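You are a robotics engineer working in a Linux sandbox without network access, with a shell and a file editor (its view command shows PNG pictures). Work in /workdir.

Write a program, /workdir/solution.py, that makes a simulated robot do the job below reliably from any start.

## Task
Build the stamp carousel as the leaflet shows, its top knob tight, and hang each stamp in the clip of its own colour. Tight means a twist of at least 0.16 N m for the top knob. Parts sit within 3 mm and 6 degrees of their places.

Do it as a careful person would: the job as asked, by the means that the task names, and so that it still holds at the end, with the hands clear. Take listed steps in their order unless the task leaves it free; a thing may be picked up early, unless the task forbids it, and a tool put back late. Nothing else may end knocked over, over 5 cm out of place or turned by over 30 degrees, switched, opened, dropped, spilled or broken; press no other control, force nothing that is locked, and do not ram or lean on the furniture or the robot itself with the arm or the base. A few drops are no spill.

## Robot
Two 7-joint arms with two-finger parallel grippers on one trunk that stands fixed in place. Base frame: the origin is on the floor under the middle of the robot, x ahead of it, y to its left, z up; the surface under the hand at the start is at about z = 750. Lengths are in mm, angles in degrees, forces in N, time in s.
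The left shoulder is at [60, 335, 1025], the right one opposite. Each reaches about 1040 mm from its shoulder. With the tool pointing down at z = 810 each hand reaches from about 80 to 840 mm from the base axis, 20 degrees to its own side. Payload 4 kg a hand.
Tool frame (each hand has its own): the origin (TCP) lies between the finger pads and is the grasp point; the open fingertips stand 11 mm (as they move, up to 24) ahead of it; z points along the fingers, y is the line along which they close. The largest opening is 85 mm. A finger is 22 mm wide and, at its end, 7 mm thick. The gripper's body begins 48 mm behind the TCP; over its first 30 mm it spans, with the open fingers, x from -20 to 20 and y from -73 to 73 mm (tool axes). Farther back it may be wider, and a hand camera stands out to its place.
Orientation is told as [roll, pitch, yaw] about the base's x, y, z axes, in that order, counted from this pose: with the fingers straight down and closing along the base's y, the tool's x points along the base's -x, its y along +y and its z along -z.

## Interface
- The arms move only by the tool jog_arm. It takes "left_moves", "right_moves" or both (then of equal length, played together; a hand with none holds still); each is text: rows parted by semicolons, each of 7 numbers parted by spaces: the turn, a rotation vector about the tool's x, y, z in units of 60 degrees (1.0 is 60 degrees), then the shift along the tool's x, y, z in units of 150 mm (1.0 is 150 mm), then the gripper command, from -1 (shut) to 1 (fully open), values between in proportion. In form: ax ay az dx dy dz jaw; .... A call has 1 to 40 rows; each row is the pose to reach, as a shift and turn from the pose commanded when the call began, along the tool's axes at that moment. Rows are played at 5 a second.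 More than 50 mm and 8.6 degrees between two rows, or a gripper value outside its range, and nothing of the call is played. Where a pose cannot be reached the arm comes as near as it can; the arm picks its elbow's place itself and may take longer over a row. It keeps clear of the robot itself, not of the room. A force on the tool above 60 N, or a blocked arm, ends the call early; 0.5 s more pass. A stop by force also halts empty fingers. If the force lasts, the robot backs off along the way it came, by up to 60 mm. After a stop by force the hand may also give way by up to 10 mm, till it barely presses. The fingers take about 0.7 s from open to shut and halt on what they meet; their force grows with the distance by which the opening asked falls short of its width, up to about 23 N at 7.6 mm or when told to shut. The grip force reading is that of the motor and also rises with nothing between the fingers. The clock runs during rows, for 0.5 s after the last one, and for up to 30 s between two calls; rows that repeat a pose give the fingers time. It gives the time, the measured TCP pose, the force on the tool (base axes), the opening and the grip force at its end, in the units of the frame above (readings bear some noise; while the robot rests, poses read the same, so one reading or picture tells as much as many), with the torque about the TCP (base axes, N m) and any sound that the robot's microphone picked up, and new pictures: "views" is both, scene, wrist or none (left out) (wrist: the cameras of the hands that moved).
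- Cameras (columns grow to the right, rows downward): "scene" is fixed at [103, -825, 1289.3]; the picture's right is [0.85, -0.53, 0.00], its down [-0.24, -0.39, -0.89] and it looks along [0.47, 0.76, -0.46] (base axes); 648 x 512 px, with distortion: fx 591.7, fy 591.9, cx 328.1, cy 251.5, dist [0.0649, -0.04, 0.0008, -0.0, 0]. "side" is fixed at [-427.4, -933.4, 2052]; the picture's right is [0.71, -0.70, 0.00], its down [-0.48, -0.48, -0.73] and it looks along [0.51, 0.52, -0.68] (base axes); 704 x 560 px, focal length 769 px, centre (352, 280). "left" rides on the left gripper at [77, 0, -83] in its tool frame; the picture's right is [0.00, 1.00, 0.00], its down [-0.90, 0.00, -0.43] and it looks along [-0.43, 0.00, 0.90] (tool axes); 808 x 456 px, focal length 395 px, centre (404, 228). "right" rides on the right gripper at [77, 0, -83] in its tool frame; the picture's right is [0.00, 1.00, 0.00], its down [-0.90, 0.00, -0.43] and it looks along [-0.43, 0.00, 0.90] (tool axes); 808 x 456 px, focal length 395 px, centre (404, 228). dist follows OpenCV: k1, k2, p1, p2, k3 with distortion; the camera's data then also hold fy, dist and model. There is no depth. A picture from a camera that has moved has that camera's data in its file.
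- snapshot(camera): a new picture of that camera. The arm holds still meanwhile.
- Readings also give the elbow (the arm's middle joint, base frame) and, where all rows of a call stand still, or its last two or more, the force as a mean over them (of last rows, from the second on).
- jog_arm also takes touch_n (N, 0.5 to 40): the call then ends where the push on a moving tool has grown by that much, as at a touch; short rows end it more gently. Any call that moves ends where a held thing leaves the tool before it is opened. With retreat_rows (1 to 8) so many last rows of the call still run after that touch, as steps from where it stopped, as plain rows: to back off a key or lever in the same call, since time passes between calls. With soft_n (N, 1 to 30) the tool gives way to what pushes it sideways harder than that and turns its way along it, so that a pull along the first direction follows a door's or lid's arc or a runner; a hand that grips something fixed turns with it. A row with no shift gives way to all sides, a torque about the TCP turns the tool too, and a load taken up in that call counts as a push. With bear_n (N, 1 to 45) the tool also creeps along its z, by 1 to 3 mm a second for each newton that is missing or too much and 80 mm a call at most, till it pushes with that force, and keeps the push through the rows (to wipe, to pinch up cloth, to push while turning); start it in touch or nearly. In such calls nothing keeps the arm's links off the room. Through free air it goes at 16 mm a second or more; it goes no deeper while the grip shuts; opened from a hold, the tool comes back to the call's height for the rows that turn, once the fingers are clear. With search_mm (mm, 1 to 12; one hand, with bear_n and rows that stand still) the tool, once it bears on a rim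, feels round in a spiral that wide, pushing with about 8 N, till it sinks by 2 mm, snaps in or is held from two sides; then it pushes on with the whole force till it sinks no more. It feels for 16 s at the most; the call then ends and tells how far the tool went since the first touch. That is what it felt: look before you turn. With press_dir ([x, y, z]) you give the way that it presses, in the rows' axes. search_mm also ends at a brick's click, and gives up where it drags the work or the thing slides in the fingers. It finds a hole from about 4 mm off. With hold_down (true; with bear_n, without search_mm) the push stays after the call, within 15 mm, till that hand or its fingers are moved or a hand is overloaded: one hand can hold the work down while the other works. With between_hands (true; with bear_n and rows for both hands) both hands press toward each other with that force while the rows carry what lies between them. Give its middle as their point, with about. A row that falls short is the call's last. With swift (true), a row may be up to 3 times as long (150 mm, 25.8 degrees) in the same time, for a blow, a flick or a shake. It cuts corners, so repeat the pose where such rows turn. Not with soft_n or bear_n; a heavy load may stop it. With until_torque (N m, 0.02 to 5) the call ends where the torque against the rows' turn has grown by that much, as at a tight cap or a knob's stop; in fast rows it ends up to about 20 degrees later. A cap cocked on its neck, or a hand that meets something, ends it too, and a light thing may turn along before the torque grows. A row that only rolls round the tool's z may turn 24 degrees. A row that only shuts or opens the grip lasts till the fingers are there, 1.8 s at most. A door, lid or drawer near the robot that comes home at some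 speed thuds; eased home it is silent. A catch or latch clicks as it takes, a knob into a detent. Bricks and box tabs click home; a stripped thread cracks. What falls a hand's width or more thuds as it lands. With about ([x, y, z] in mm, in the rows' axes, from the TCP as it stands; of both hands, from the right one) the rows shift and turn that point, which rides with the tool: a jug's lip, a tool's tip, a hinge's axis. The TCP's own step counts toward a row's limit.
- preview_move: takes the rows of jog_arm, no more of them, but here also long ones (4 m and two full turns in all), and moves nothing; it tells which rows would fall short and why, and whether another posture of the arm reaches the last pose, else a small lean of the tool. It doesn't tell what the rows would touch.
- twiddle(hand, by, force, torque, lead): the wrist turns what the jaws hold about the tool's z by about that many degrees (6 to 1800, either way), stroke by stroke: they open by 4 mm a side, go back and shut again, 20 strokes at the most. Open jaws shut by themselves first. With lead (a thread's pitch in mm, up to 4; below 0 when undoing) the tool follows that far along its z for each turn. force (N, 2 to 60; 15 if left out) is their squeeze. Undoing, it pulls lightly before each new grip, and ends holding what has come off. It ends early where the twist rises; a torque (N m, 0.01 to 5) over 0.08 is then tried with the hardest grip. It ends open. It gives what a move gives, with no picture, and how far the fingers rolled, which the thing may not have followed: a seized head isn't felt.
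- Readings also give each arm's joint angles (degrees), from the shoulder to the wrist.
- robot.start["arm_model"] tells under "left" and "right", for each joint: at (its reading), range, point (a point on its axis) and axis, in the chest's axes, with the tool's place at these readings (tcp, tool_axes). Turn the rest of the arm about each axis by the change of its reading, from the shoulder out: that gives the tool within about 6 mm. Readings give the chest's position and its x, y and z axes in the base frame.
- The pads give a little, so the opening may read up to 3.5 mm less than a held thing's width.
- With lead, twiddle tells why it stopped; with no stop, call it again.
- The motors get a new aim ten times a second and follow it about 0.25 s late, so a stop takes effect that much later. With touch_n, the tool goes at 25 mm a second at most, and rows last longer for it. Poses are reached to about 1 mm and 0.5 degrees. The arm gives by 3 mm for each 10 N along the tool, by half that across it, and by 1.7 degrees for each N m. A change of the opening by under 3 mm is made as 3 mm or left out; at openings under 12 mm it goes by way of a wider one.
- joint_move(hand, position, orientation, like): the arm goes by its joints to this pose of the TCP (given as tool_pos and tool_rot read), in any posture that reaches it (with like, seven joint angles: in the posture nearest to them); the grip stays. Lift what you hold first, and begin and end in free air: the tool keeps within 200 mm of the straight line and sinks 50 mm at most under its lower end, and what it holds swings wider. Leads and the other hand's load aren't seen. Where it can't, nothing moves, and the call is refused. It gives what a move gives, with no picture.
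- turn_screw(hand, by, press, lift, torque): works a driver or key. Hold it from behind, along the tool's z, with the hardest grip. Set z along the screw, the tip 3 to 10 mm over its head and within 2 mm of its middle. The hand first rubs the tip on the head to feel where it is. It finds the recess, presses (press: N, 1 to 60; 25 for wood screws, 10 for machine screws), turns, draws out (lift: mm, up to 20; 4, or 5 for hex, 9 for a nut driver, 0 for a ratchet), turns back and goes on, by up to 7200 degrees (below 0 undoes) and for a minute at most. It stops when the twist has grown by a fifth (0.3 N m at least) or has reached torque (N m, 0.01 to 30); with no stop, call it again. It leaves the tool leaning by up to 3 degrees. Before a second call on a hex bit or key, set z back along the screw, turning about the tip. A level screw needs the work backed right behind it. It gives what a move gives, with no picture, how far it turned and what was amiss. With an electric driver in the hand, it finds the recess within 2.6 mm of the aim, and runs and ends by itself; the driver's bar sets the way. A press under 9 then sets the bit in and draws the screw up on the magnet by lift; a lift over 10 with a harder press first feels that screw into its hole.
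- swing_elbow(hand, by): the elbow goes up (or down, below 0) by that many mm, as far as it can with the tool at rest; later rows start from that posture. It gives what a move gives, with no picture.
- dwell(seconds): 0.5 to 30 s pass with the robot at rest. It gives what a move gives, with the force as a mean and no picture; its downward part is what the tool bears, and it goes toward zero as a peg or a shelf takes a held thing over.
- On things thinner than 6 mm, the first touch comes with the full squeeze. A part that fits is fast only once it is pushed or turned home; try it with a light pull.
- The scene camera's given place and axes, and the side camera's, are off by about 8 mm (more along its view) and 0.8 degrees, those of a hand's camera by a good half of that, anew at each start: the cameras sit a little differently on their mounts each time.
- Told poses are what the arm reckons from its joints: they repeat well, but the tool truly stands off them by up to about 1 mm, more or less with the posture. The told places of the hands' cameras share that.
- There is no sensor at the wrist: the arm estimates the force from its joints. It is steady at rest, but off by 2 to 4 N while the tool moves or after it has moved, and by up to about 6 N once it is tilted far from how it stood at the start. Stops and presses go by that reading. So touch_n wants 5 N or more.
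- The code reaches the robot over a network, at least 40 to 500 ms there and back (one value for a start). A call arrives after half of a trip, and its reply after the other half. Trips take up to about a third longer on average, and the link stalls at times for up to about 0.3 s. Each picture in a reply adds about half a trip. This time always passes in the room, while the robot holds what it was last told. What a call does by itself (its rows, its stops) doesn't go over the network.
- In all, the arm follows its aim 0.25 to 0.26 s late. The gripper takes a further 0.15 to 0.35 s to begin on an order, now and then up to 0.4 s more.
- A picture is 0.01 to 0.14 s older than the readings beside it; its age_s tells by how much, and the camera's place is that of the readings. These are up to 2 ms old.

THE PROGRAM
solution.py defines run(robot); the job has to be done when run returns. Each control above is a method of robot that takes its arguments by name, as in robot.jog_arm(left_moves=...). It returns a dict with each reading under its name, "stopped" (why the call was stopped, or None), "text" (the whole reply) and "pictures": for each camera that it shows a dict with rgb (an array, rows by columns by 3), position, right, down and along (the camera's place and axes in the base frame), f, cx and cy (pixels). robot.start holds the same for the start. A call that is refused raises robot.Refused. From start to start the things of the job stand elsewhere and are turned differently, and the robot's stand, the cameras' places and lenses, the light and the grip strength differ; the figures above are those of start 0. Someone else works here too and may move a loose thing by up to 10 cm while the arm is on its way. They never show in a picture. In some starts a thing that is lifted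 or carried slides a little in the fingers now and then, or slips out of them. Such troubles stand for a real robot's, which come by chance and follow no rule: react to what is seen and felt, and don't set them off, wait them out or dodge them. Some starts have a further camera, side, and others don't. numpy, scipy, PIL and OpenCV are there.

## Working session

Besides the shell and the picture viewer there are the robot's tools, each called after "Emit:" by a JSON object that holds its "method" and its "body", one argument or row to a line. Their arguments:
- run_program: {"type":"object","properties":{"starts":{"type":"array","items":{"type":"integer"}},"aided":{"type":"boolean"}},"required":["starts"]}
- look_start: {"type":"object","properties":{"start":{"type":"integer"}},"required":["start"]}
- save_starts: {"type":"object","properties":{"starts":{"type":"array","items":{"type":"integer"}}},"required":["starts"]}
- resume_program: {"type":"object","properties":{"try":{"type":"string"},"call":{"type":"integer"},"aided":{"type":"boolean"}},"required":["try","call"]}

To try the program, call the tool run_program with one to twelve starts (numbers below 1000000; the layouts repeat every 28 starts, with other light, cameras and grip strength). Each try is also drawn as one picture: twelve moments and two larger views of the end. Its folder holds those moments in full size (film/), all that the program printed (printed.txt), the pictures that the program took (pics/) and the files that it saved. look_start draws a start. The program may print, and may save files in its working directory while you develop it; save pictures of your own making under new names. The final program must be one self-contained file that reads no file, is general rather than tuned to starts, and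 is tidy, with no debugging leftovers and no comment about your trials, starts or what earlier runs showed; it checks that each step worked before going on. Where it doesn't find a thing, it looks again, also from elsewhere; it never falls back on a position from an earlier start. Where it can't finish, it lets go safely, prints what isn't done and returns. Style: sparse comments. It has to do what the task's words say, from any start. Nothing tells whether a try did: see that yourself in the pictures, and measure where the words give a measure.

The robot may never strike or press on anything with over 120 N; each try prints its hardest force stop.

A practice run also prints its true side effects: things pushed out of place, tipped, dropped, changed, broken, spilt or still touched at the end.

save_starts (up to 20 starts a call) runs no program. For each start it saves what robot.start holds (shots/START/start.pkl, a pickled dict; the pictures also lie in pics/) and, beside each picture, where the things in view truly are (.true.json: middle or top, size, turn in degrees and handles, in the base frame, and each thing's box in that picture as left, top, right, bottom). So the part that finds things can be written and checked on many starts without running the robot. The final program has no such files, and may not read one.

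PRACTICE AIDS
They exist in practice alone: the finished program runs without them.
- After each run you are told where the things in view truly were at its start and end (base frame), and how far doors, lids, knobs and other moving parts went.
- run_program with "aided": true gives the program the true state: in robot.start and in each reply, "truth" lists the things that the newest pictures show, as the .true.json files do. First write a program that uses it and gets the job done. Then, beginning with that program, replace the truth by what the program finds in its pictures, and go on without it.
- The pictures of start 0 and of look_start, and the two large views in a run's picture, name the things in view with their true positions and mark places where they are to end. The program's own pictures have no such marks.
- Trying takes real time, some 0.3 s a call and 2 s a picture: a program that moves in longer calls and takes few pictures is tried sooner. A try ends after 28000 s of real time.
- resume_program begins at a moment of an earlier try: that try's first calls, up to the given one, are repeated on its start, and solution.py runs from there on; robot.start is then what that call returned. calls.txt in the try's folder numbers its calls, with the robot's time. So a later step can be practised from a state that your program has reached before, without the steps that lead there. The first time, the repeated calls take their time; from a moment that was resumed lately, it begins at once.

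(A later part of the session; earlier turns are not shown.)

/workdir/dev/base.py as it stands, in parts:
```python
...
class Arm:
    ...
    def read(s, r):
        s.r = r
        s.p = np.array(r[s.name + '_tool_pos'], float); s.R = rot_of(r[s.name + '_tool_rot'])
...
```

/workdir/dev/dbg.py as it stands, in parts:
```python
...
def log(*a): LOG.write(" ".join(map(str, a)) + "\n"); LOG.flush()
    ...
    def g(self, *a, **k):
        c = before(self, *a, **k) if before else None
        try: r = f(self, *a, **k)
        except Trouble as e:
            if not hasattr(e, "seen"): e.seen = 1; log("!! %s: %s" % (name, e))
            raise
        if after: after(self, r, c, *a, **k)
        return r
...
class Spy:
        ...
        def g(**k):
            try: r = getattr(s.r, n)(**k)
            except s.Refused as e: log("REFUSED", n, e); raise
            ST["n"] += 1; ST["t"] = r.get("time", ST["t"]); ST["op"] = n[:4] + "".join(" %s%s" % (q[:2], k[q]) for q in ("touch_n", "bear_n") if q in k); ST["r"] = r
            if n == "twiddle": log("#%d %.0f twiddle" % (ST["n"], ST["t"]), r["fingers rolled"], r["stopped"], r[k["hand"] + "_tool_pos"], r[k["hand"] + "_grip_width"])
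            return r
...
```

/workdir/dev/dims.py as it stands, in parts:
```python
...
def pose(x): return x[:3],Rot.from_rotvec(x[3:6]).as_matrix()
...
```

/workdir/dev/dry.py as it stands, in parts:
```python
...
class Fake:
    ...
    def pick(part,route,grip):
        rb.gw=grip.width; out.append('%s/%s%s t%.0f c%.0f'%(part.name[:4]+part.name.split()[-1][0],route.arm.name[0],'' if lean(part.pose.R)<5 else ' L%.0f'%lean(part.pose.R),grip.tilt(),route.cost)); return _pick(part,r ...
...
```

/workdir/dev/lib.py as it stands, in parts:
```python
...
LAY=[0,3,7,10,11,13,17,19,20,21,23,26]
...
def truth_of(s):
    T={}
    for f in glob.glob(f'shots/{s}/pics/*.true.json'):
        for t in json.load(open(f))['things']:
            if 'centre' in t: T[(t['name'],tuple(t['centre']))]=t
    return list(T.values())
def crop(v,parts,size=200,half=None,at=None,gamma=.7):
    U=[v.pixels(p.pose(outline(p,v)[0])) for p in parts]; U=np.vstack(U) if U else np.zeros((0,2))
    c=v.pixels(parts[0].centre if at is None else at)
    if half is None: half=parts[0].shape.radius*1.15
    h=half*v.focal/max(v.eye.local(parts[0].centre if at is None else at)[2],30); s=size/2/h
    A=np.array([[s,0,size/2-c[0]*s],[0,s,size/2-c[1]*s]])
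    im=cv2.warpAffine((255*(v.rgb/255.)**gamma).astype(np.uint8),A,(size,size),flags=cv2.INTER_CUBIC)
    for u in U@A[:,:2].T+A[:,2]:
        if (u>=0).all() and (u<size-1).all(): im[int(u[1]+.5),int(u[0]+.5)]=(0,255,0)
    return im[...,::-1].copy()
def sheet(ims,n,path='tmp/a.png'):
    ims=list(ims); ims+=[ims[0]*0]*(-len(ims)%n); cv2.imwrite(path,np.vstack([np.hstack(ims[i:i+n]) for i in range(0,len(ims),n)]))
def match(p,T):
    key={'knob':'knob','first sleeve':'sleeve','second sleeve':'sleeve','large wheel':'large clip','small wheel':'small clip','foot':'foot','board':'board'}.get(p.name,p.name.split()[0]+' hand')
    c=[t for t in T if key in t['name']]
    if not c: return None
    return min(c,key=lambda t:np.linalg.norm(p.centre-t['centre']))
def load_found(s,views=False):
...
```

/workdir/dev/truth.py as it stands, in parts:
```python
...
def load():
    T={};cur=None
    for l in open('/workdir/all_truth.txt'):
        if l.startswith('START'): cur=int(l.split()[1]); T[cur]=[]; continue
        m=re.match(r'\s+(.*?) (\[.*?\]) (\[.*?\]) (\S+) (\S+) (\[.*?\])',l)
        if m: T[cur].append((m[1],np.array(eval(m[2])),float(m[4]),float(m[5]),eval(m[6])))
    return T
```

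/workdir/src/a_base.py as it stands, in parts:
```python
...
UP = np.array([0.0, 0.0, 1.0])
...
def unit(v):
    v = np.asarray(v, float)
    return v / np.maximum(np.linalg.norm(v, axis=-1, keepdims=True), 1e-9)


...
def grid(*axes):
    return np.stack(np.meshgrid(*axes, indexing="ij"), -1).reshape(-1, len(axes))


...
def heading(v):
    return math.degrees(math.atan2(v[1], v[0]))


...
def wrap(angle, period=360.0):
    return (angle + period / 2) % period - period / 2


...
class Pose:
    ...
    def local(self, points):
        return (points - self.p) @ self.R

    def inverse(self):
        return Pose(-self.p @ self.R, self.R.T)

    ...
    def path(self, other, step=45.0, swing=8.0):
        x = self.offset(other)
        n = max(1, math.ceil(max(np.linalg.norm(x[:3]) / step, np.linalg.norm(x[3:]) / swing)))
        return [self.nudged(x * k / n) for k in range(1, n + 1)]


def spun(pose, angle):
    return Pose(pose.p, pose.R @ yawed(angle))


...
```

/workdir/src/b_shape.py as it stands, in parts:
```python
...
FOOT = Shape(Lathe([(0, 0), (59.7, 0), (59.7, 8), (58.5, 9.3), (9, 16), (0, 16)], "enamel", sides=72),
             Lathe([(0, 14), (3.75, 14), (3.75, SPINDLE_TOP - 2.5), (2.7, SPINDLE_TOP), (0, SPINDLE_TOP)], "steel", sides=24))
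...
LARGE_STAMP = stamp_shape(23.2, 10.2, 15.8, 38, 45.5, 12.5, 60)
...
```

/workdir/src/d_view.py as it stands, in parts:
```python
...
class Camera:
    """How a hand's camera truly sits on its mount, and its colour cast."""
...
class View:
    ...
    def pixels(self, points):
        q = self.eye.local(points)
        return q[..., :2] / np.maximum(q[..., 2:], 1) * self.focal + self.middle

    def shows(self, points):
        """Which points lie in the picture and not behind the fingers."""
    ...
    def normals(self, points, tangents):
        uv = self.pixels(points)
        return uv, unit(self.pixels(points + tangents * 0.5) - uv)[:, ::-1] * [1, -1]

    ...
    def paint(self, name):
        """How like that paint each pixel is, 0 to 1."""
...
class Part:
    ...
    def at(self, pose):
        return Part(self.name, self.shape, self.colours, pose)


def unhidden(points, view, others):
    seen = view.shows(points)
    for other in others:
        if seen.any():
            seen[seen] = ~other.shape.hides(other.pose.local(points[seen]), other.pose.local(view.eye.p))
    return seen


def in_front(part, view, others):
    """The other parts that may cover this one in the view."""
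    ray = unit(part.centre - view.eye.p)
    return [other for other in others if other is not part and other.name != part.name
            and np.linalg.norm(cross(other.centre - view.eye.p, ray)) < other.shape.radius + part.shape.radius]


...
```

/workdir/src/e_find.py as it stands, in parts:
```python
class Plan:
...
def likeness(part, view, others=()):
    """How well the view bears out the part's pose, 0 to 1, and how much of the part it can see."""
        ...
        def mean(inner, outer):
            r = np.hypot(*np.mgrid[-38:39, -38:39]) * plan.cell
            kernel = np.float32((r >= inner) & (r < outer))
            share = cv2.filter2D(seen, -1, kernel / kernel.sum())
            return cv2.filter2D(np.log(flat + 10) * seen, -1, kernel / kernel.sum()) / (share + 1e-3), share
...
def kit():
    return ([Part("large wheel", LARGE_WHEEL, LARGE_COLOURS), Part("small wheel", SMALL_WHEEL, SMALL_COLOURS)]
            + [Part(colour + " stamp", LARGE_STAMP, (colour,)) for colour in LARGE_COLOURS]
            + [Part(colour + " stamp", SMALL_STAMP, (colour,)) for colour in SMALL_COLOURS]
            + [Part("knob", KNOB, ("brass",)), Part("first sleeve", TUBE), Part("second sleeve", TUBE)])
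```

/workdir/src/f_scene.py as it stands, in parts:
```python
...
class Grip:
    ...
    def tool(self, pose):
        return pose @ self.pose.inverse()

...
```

View /workdir/runs/020_start19/fits2.png

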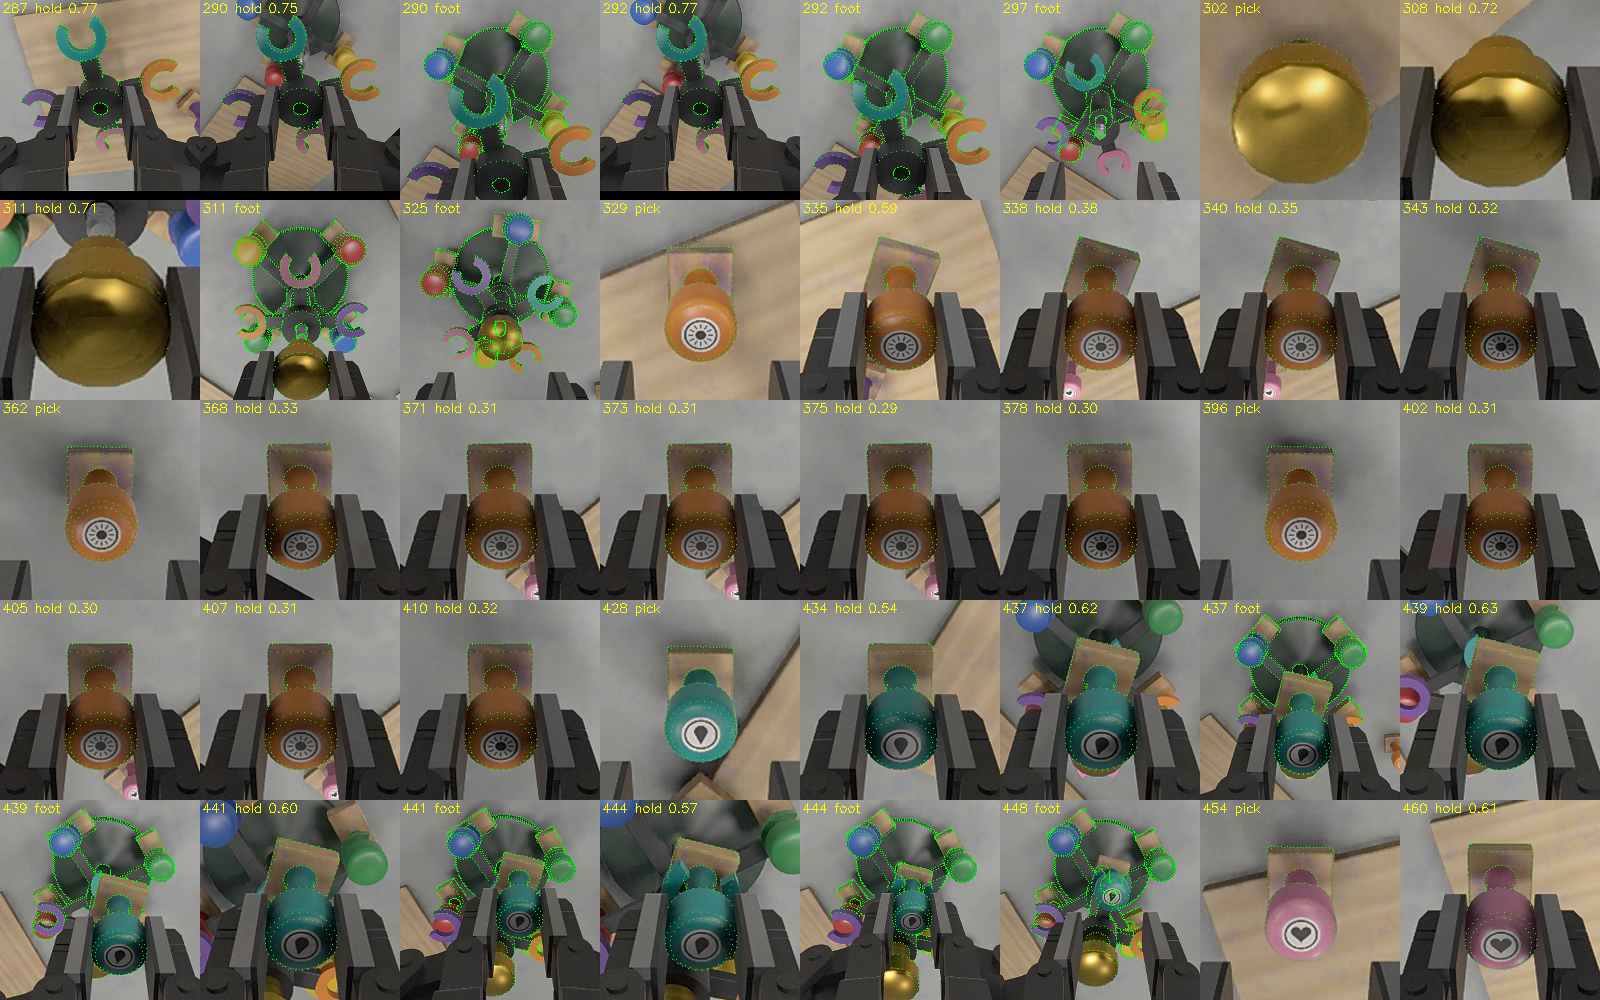

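```bash
cd /workdir && cat >> dev/lib.py <<'E'
from PIL import Image
class Run:
    def __init__(s,d):
        s.d=sorted(glob.glob(f'runs/{d}*'))[-1]; s.L={l['n']:l for l in pickle.load(open(s.d+'/looks.pkl','rb'))}
    def view(s,n):
        l=s.L[n]; f=f"{s.d}/pics/{n:03d}_{l['arm']}"; c=json.load(open(f+'.json')); c['rgb']=np.array(Image.open(f+'.png').convert('RGB'))
        cam=Camera(); cam.error,cam.grey=l['err'],l['grey']; v=View(c,cam,l['w']); v.n=n; return v
    def parts(s,n):
        K={p.name:p for p in kit()+[Part('foot',FOOT)]}; l=s.L[n]; out={}
        for k,(p,R,m,there) in l['parts'].items():
            K[k].pose=Pose(p,R); K[k].mounted=m
            if there: out[k]=K[k]
        return out
    def held(s,n,v):
        h=s.L[n]['held']
        if h: return {p.name:p for p in kit()+[Part('foot',FOOT)]}[h[0]].at(v.tool@Pose(h[1],h[2]))
E
cat > /tmp/a.py <<'E'
exec(open('/workdir/dev/lib.py').read())
r=Run('020'); print([n for n in r.L if 120<n<170])
ims=[]
for n in (128,153,160,163):
    v=r.view(n); P=r.parts(n); h=r.held(n,v)
    ims.append(crop(v,[h,P['large wheel']],400,half=36,at=h.pose(UP*20)))
v=r.view(167);P=r.parts(168) if 168 in r.L else r.parts(172)
for n in (271,311): v=r.view(n);P=r.parts(n); ims.append(crop(v,[P['blue stamp']],400,half=36))
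sheet(ims,3)
E
python /tmp/a.py; grep -A8 '^#152 ' runs/020_start19/log.txt | cut -c1-170
```

```text
[121, 124, 126, 128, 134, 139, 142, 148, 151, 153, 158, 160, 163, 167, 169]
#152 326 l jog_ [579.6  49.4 896.3] miss [-0.1 -0.4  0.8] 0.4 F[ 0 -1  0] w24.9 
    hold blue stamp True 0.62 [-0.3 -0.   0.6] [ 0.1  0.2 -0. ] label -10.07
    foot True 0.62 [490.3  48.3 749.7] [-0.   0.3  0. ] | l 0.75 yaw 91.1 lean 3.5
== hang cpu 40
#154 328 l jog_ [580.2  49.8 866.4] miss [5.  0.6 7.9] 0.9 F[ 3  0 11] w24.9 
#155 330 l jog_ [580.2  49.8 911.4] miss [-4.3 -0.9 -8.4] 0.9 F[ 0  0 -2] w24.9 
!! hang: the blue stamp did not enter its clip
== approach cpu 40
#156 331 l jog_ [575.9  48.9 953.9] miss [-0.2  0.3  0.5] 0.1 F[0 0 0] w24.9 Traceback (most recent call last):
  File "/tmp/a.py", line 5, in <module>
    v=r.view(n); P=r.parts(n); h=r.held(n,v)
  File "<string>", line 51, in view
FileNotFoundError: [Errno 2] No such file or directory: 'runs/020_start19/pics/153_left.json'
```

View /workdir/tmp/a.png

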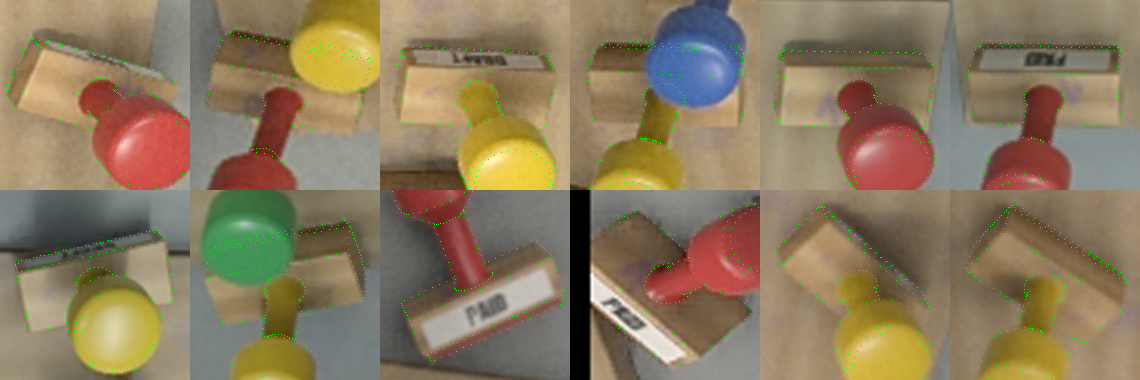

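```bash
cd /workdir && ls runs/020_start19/pics | grep png | tr '\n' ' '; du -sh runs/020_start19/pics; python -c "
import pickle;print([l['n'] for l in pickle.load(open('runs/020_start19/looks.pkl','rb'))])"
```

```text
000_left.png 000_right.png 000_scene.png 000_side.png 005_left.png 008_left.png 011_left.png 013_left.png 016_left.png 019_left.png 024_right.png 026_right.png 029_right.png 031_right.png 034_right.png 037_right.png 041_left.png 045_left.png 052_left.png 057_left.png 062_left.png 069_left.png 076_left.png 080_left.png 082_left.png 088_left.png 092_left.png 095_left.png 101_left.png 106_left.png 108_left.png 113_left.png 118_left.png 124_left.png 128_left.png 130_left.png 133_left.png 138_left.png 141_left.png 148_left.png 151_left.png 154_left.png 156_left.png 163_left.png 168_left.png 171_left.png 178_left.png 181_left.png 183_left.png 189_left.png 191_left.png 194_left.png 198_left.png 201_left.png 204_left.png 210_left.png 214_left.png 216_left.png 219_left.png 223_left.png 225_left.png 228_left.png 235_left.png 239_left.png 244_left.png 248_left.png 251_left.png 257_left.png 262_left.png 267_left.png 270_left.png 273_left.png 279_left.png 283_left.png 285_left.png 288_left.png 292_left.png 298_right.png 304_right.png 307_right.png 310_right.png 315_right.png 317_right.png 320_right.png 327_right.png 330_right.png 332_right.png 337_right.png 339_right.png 343_right.png 349_right.png 352_right.png 370_right.png 374_right.png 380_right.png 383_right.png 385_right.png 389_right.png 394_right.png 399_left.png 401_left.png 403_left.png 409_right.png 415_right.png 418_right.png 420_right.png 422_right.png 425_right.png 430_right.png 434_left.png 436_left.png 439_left.png 444_right.png 450_right.png 453_right.png 455_right.png 458_right.png 463_right.png 467_left.png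 470_left.png 472_left.png 477_right.png 483_right.png 486_right.png 488_right.png 490_right.png 493_right.png 497_right.png 501_right.png 504_right.png 510_right.png 513_right.png 515_right.png 518_right.png 522_right.png 527_right.png 533_right.png 536_right.png 538_right.png 542_right.png 546_right.png 550_left.png 552_left.png 554_left.png 559_right.png 565_right.png 568_right.png 570_right.png 574_right.png 579_right.png 583_left.png 585_left.png 587_left.png 592_right.png 598_right.png 601_right.png 603_right.png 605_right.png 609_right.png 614_right.png 618_left.png 620_left.png 622_left.png 624_left.png 626_left.png 628_left.png 630_left.png 633_left.png 635_left.png 640_right.png 646_right.png 649_right.png 651_right.png 654_right.png 659_right.png 663_left.png 665_left.png 667_left.png 670_left.png 672_left.png 674_left.png 676_left.png 678_left.png 680_left.png 682_left.png 684_left.png 686_left.png 87M	runs/020_start19/pics
[3, 5, 7, 9, 11, 13, 16, 18, 20, 22, 24, 26, 29, 32, 38, 42, 47, 52, 58, 61, 63, 68, 71, 74, 80, 83, 85, 90, 94, 100, 103, 105, 108, 112, 115, 121, 124, 126, 128, 134, 139, 142, 148, 151, 153, 158, 160, 163, 167, 169, 172, 178, 181, 183, 186, 190, 192, 195, 201, 205, 210, 213, 216, 222, 226, 231, 234, 237, 243, 246, 248, 251, 255, 260, 266, 269, 271, 276, 278, 281, 287, 290, 292, 297, 299, 302, 308, 311, 325, 329, 335, 338, 340, 343, 348, 353, 355, 357, 362, 368, 371, 373, 375, 378, 383, 387, 389, 391, 396, 402, 405, 407, 410, 415, 419, 421, 423, 428, 434, 437, 439, 441, 444, 448, 451, 454, 460, 463, 465, 468, 472, 477, 483, 486, 488, 491, 495, 499, 501, 503, 508, 514, 517, 519, 522, 527, 531, 533, 535, 540, 546, 549, 551, 553, 556, 561, 565, 567, 569, 571, 573, 575, 577, 579, 581, 586, 592, 595, 597, 600, 605, 609, 611, 613, 615, 617, 619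, 621, 623, 625, 627, 629, 631]
```

```bash
cd /workdir && python - <<'E'
s=open('dev/lib.py').read()
s=s.replace('''    def view(s,n):
        l=s.L[n]; f=f"{s.d}/pics/{n:03d}_{l['arm']}";''','''        s.F=dict(zip(s.L,[f[:-4] for f in sorted(glob.glob(s.d+'/pics/*.png'),key=lambda f:int(os.path.basename(f).split('_')[0])) if '/000_' not in f]))
    def view(s,n):
        l=s.L[n]; f=s.F[n];''')
open('dev/lib.py','w').write(s)
E
python /tmp/a.py; sed -n 1,12p runs/020_start19/calls.txt
```

```text
[121, 124, 126, 128, 134, 139, 142, 148, 151, 153, 158, 160, 163, 167, 169]
1 8.1 s joint_move
2 14.5 s joint_move
3 14.7 s snapshot
4 21.0 s joint_move
5 21.2 s snapshot
6 26.6 s joint_move
7 26.8 s snapshot
8 29.1 s joint_move
9 29.3 s snapshot
10 35.0 s joint_move
11 35.2 s snapshot
12 40.3 s joint_move
```

View /workdir/tmp/a.png

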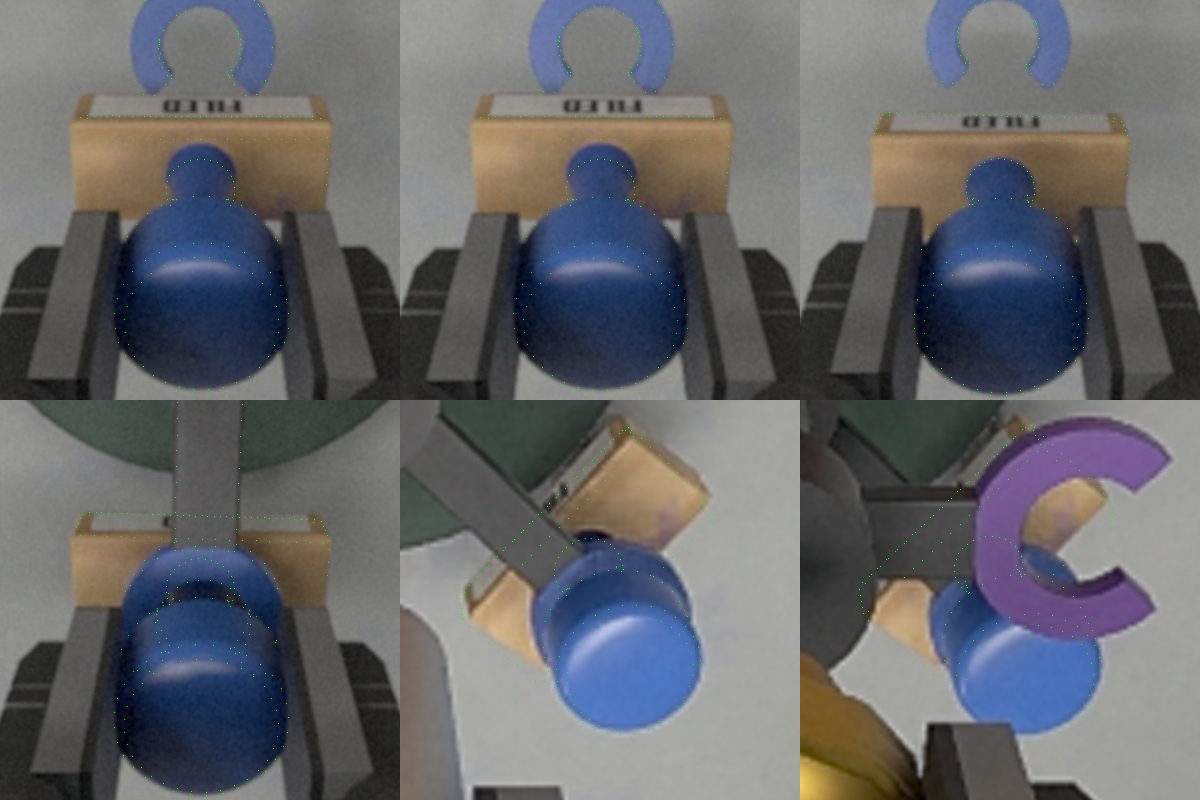

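```bash
cd /workdir && python - <<'E'
s=open('dev/lib.py').read()
s=s.replace("im[int(u[1]+.5),int(u[0]+.5)]=(0,255,0)","im[int(u[1]+.5):int(u[1]+.5)+1+(size>250),int(u[0]+.5):int(u[0]+.5)+1+(size>250)]=(0,255,0)")
open('dev/lib.py','w').write(s)
E
cat > /tmp/a.py <<'E'
exec(open('/workdir/dev/lib.py').read())
r=Run('020')
ims=[]
for n,m in (121,121),(148,148),(148,151),(153,158),(160,163),(100,103):
    v=r.view(n); h=r.held(m,v); g=v.tool.inverse()@h.pose
    print(n,m,g(UP*50.85),g.R[:,2],likeness(h,v))
    ims.append(crop(v,[h],400,half=32,at=h.pose(UP*25)))
sheet(ims,3)
E
python /tmp/a.py
```

```text
121 121 [-0.    0.   18.07] [-0.  0. -1.] (0.6477335550372365, np.float64(0.8300538268473024))
148 148 [ 0.    0.   18.07] [-0. -0. -1.] (0.6545752290442592, np.float64(0.8300538268473024))
148 151 [-0.54 -0.03 18.69] [ 0.1  0.  -1. ] (0.6777369619162555, np.float64(0.7975072414032552))
153 158 [-0.15 -0.01 17.98] [ 0.1  0.  -1. ] (0.7025370901508345, np.float64(0.7975072414032552))
160 163 [ 0.31 -0.01 15.38] [ 0.1   0.   -0.99] (0.6649603347875176, np.float64(0.7990139517472857))
100 103 [-0.32 -0.05 18.8 ] [-0.    0.01 -1.  ] (0.7454869932780168, np.float64(0.836112562087676))
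```

View /workdir/tmp/a.png

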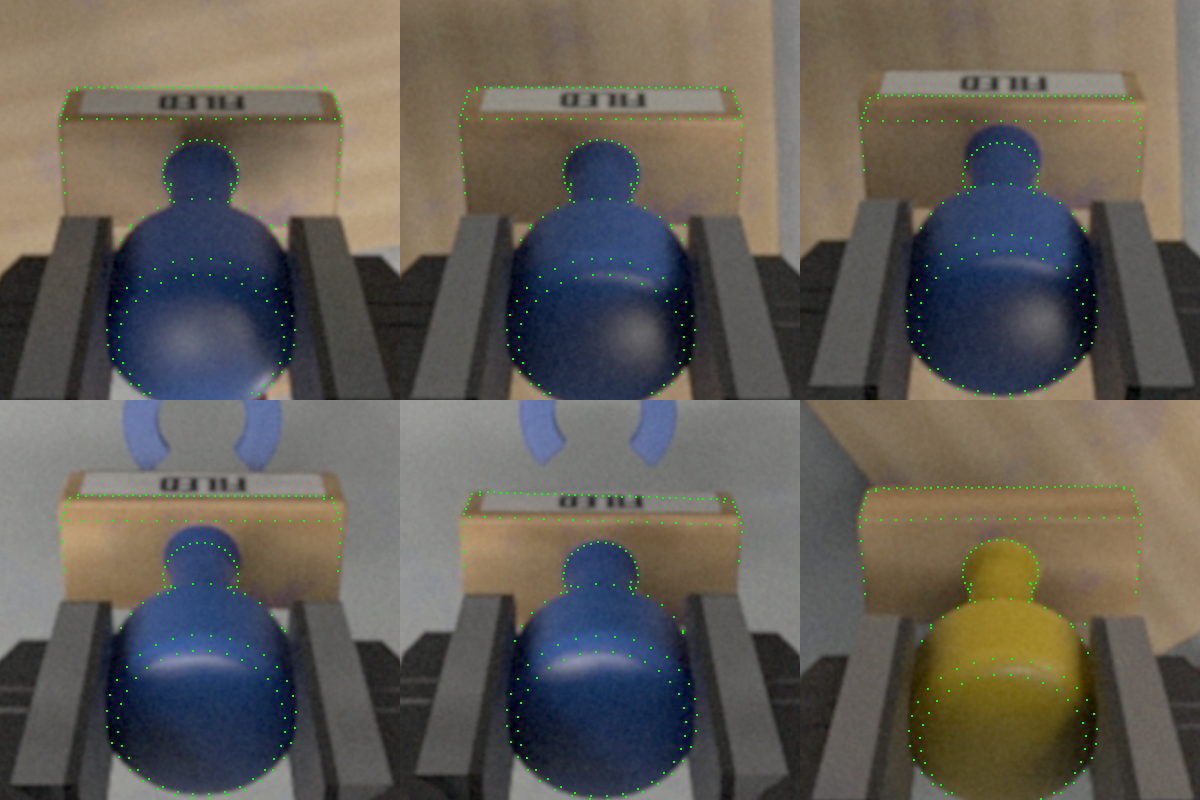

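```bash
cd /workdir && cat > /tmp/a.py <<'E'
exec(open('/workdir/dev/lib.py').read())
r=Run('020')
def hsv(v,p,key):
    sh=p.shape; i=np.flatnonzero(sh.paints==key); eye=p.pose.local(v.eye.p)
    i=i[(sh.normals[i]*unit(eye-sh.skin[i])).sum(1)>.3]; X=p.pose(sh.skin[i]); X=X[unhidden(X,v,[p])]
    v.paint('wood'); H=v.pick(v.maps['hsv'],v.pixels(X)); return np.percentile(H,[15,50,85],axis=0).T.round(2).tolist()
seen={}
for n,l in r.L.items():
    if l['held'] and ('stamp' in l['held'][0] or 'knob' in l['held'][0]):
        k=l['held'][0]; seen[k]=seen.get(k,0)+1
        if seen[k] in (2,4):
            v=r.view(n); h=r.held(n,v)
            f=lambda a:' '.join('%.2f'%x if i else '%.0f'%x for i,row in enumerate(a) for x in row)
            print(n,k,f(hsv(v,h,'0')),'| wood',f(hsv(v,h,'wood')) if 'stamp' in k else '')
E
python /tmp/a.py; cat dev/t_find.py
```

```text
42 red stamp 1 1 358 0.45 0.71 0.76 0.59 1.17 1.30 | wood 20 28 30 0.32 0.44 0.56 0.33 0.51 0.76
103 yellow stamp 42 44 45 0.76 0.82 0.91 0.19 0.47 0.74 | wood 29 32 33 0.45 0.51 0.55 0.54 0.68 0.84
108 yellow stamp 42 44 46 0.77 0.84 0.93 0.21 0.49 0.79 | wood 29 33 44 0.37 0.50 0.74 0.36 0.54 0.75
124 blue stamp 223 225 231 0.54 0.63 0.82 0.22 0.40 0.61 | wood 29 31 36 0.13 0.36 0.46 0.48 0.75 0.91
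128 blue stamp 222 224 229 0.46 0.70 0.81 0.25 0.54 0.70 | wood 28 30 32 0.42 0.48 0.52 0.67 0.86 1.05
181 red stamp 1 2 170 0.67 0.77 0.83 0.37 0.59 0.75 | wood 24 29 31 0.44 0.49 0.55 0.63 0.75 0.83
205 green stamp 104 129 131 0.42 0.61 0.72 0.20 0.34 0.45 | wood 15 29 31 0.39 0.46 0.55 0.38 0.45 0.60
226 green stamp 111 127 130 0.39 0.57 0.71 0.24 0.34 0.41 | wood 28 30 31 0.47 0.50 0.55 0.51 0.68 0.77
311 knob 34 40 42 0.72 0.80 0.90 0.19 0.52 0.63 | wood 
338 orange stamp 19 22 24 0.44 0.79 0.86 0.35 0.52 0.66 | wood 11 22 31 0.26 0.38 0.48 0.42 0.49 0.69
343 orange stamp 19 22 24 0.58 0.77 0.89 0.25 0.43 0.60 | wood 10 22 29 0.26 0.36 0.51 0.38 0.47 0.58
437 teal stamp 167 178 180 0.29 0.63 0.80 0.20 0.45 0.60 | wood 29 31 52 0.26 0.46 0.51 0.38 0.65 0.81
441 teal stamp 173 177 182 0.31 0.62 0.74 0.14 0.37 0.57 | wood 29 31 32 0.41 0.47 0.51 0.47 0.73 0.83
463 pink stamp 335 339 343 0.35 0.47 0.53 0.30 0.48 0.58 | wood 21 28 31 0.37 0.44 0.50 0.47 0.52 0.60
468 pink stamp 336 339 344 0.29 0.47 0.55 0.31 0.48 0.68 | wood 22 30 339 0.39 0.46 0.53 0.40 0.55 0.61
486 purple stamp 264 268 278 0.23 0.50 0.65 0.19 0.39 0.50 | wood 18 28 296 0.24 0.38 0.49 0.47 0.54 0.61
491 purple stamp 265 269 281 0.13 0.52 0.68 0.15 0.32 0.48 | wood 18 30 274 0.32 0.46 0.59 0.21 0.43 0.53
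exec(open('/workdir/dev/lib.py').read())
out=[]
for s in [int(a) for a in sys.argv[1:]] or LAY:
    V,C=load_views(s); T=truth_of(s); t0=time.time()
    for h in C: W=[v for v in V if v.hand==h]; calibrate_on_pads(W); balance_colours(W)
    sc,pose=find_foot(V); foot=Part('foot',FOOT,(),pose); B=find_boards(V)
    fit([Prior(p,[10,10,.3,.05,.05,5]) for p in [foot]+B],V,(8,5,3,2,2),calibrate=True)
    line='%d %.0fs foot %.2f'%(s,time.time()-t0,sc); known=[foot]; S={}
    for p in kit():
        t1=time.time(); S[p.name],p.pose=find(p,V,known); S[p.name]=(S[p.name],time.time()-t1)
        if p.pose is not None: known.append(p)
        else: line+=' MISSING '+p.name
    fit([Prior(p,[5,5,3,5,5,5]) for p in known[1:]]+[Prior(foot,[5,5,.3,.05,.05,.1])],V,(3,2,2),known,calibrate=True)
    for p in known[1:]:
        t=match(p,T); e=p.centre-t['centre']; l=lean(p.pose.R); dl=l-t['tilt'] if p.shape is not TUBE else abs(wrap(l,180))-abs(wrap(t['tilt'],180))
        bad=np.linalg.norm(e)>2.5 or abs(dl)>4
        line+=' | %s %.2f %.0fs'%(p.name[:3],*S[p.name])+(' BAD %s %.0f'%(e.round(1),dl) if bad else '')
        if bad: out+=[crop(v,[p],190) for v in (best_views(p.centre,V,4)*4)[:4]]
    print(line,np.mean([p.centre-match(p,T)['centre'] for p in known],0),flush=True)
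    pickle.dump(([(p.name,p.pose.p,p.pose.R) for p in known+B],{h:(c.error,c.grey) for h,c in C.items()}),open(f'tmp/found{s}.pkl','wb'))
if out: sheet(out,8,'tmp/a%d.png'%s)
```

```bash
cd /workdir && export OMP_NUM_THREADS=1 OPENBLAS_NUM_THREADS=1; cat > /tmp/a.py <<'E'
exec(open('/workdir/dev/lib.py').read())
rows=[]
spots=grid(np.arange(-16,17,2.0),[10.2],(7.5,9.5,11.5))
for s in LAY:
    P,B,V=load_found(s,True); T=truth_of(s)
    for p in P:
        if p.shape is not LARGE_STAMP: continue
        t=match(p,T); k=[k for k in t if 'turn' in k or 'yaw' in k]
        if abs(wrap(heading(p.pose.R[:,0])-t[k[0]]))>90: p.pose=spun(p.pose,180)
        for v in V:
            ray=p.pose.local(v.eye.p); F=p.pose(spots*(1,np.sign(ray[1]),1)); F=F[unhidden(F,v,[p]+in_front(p,v,P))]
            w=abs(200*ray[1]/(ray@ray))
            if len(F)>25:
                v.paint('wood'); H=v.pick(v.maps['hsv'],v.pixels(F))
                rows.append((ray[1]<0,w,np.median(H[:,1]),np.percentile(H[:,1],25),np.log(H[:,2]+.05).std(),s))
R=np.array(rows)
for lo,hi in (0,.15),(.15,.25),(.25,.35),(.35,.5),(.5,2):
    for lab in 1,0:
        q=R[(R[:,0]==lab)&(R[:,1]>lo)&(R[:,1]<=hi)]
        print(lo,hi,lab,len(q),*[np.percentile(q[:,k],[3,25,50,75,97]) for k in (2,3,4)])
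E
python /tmp/a.py
```

```text
0 0.15 1 61 [0.17 0.29 0.36 0.42 0.49] [0.12 0.25 0.31 0.38 0.47] [0.06 0.09 0.13 0.16 0.25]
0 0.15 0 54 [0.33 0.39 0.48 0.51 0.56] [0.28 0.35 0.46 0.5  0.53] [0.03 0.05 0.06 0.08 0.16]
0.15 0.25 1 24 [0.07 0.15 0.24 0.31 0.34] [0.06 0.13 0.21 0.27 0.31] [0.19 0.22 0.25 0.29 0.36]
0.15 0.25 0 29 [0.43 0.49 0.53 0.56 0.66] [0.39 0.44 0.49 0.54 0.65] [0.03 0.04 0.05 0.06 0.1 ]
0.25 0.35 1 34 [0.07 0.08 0.12 0.26 0.32] [0.06 0.07 0.1  0.24 0.29] [0.21 0.27 0.3  0.33 0.38]
0.25 0.35 0 32 [0.45 0.51 0.53 0.59 0.66] [0.41 0.47 0.49 0.57 0.62] [0.03 0.05 0.06 0.07 0.1 ]
0.35 0.5 1 18 [0.05 0.07 0.07 0.08 0.11] [0.05 0.06 0.07 0.07 0.09] [0.24 0.28 0.29 0.33 0.37]
0.35 0.5 0 10 [0.44 0.47 0.48 0.51 0.51] [0.39 0.44 0.46 0.47 0.48] [0.03 0.03 0.04 0.05 0.05]
0.5 2 1 22 [0.06 0.07 0.07 0.07 0.08] [0.05 0.06 0.06 0.07 0.07] [0.25 0.29 0.31 0.34 0.38]
0.5 2 0 11 [0.39 0.42 0.45 0.47 0.49] [0.36 0.4  0.42 0.46 0.48] [0.02 0.03 0.03 0.04 0.1 ]
```

```bash
cd /workdir && export OMP_NUM_THREADS=1 OPENBLAS_NUM_THREADS=1; cat > /tmp/a.py <<'E'
exec(open('/workdir/dev/lib.py').read())
ims=[]
spots=grid(np.arange(-26,26,.125),[-10.2],np.arange(20,-3,-.125)).reshape(416,-1,3)
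for s in LAY:
    P,B,V=load_found(s,True); T=truth_of(s)
    for p in P:
        if p.shape is not LARGE_STAMP: continue
        t=match(p,T); k=[k for k in t if 'turn' in k or 'yaw' in k]
        if abs(wrap(heading(p.pose.R[:,0])-t[k[0]]))>90: p.pose=spun(p.pose,180)
        for v in V:
            ray=p.pose.local(v.eye.p); w=-200*ray[1]/(ray@ray)
            if w>.55 and v.shows(p.pose(spots[::40,::40].reshape(-1,3))).all():
                ims.append(cv2.remap(v.image,v.pixels(p.pose(spots)).transpose(1,0,2).astype(np.float32).copy(),None,1))
m=np.mean(ims,0); s=cv2.cvtColor(m/255,cv2.COLOR_RGB2HSV)[...,1]
print(len(ims)); a=s[:,70:100].mean(1); print([(20-k*.125,round(float(a[k]),2)) for k in range(24,150,4)])
a=s[70:100].mean(0); print([(-26+k*.125,round(float(a[k]),2)) for k in list(range(24,72,4))+list(range(348,396,4))])
E
python /tmp/a.py
```

```text
13
[(17.0, 0.23), (16.5, 0.27), (16.0, 0.3), (15.5, 0.31), (15.0, 0.29), (14.5, 0.24), (14.0, 0.18), (13.5, 0.13), (13.0, 0.09), (12.5, 0.07), (12.0, 0.06), (11.5, 0.06), (11.0, 0.06), (10.5, 0.06), (10.0, 0.06), (9.5, 0.06), (9.0, 0.06), (8.5, 0.06), (8.0, 0.06), (7.5, 0.06), (7.0, 0.06), (6.5, 0.06), (6.0, 0.08), (5.5, 0.1), (5.0, 0.15), (4.5, 0.22), (4.0, 0.31), (3.5, 0.4), (3.0, 0.48), (2.5, 0.53), (2.0, 0.55), (1.5, 0.53)]
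[(-23.0, 0.32), (-22.5, 0.35), (-22.0, 0.35), (-21.5, 0.34), (-21.0, 0.3), (-20.5, 0.24), (-20.0, 0.17), (-19.5, 0.11), (-19.0, 0.08), (-18.5, 0.07), (-18.0, 0.06), (-17.5, 0.06), (17.5, 0.06), (18.0, 0.06), (18.5, 0.07), (19.0, 0.08), (19.5, 0.12), (20.0, 0.17), (20.5, 0.25), (21.0, 0.32), (21.5, 0.36), (22.0, 0.37), (22.5, 0.37), (23.0, 0.34)]
```

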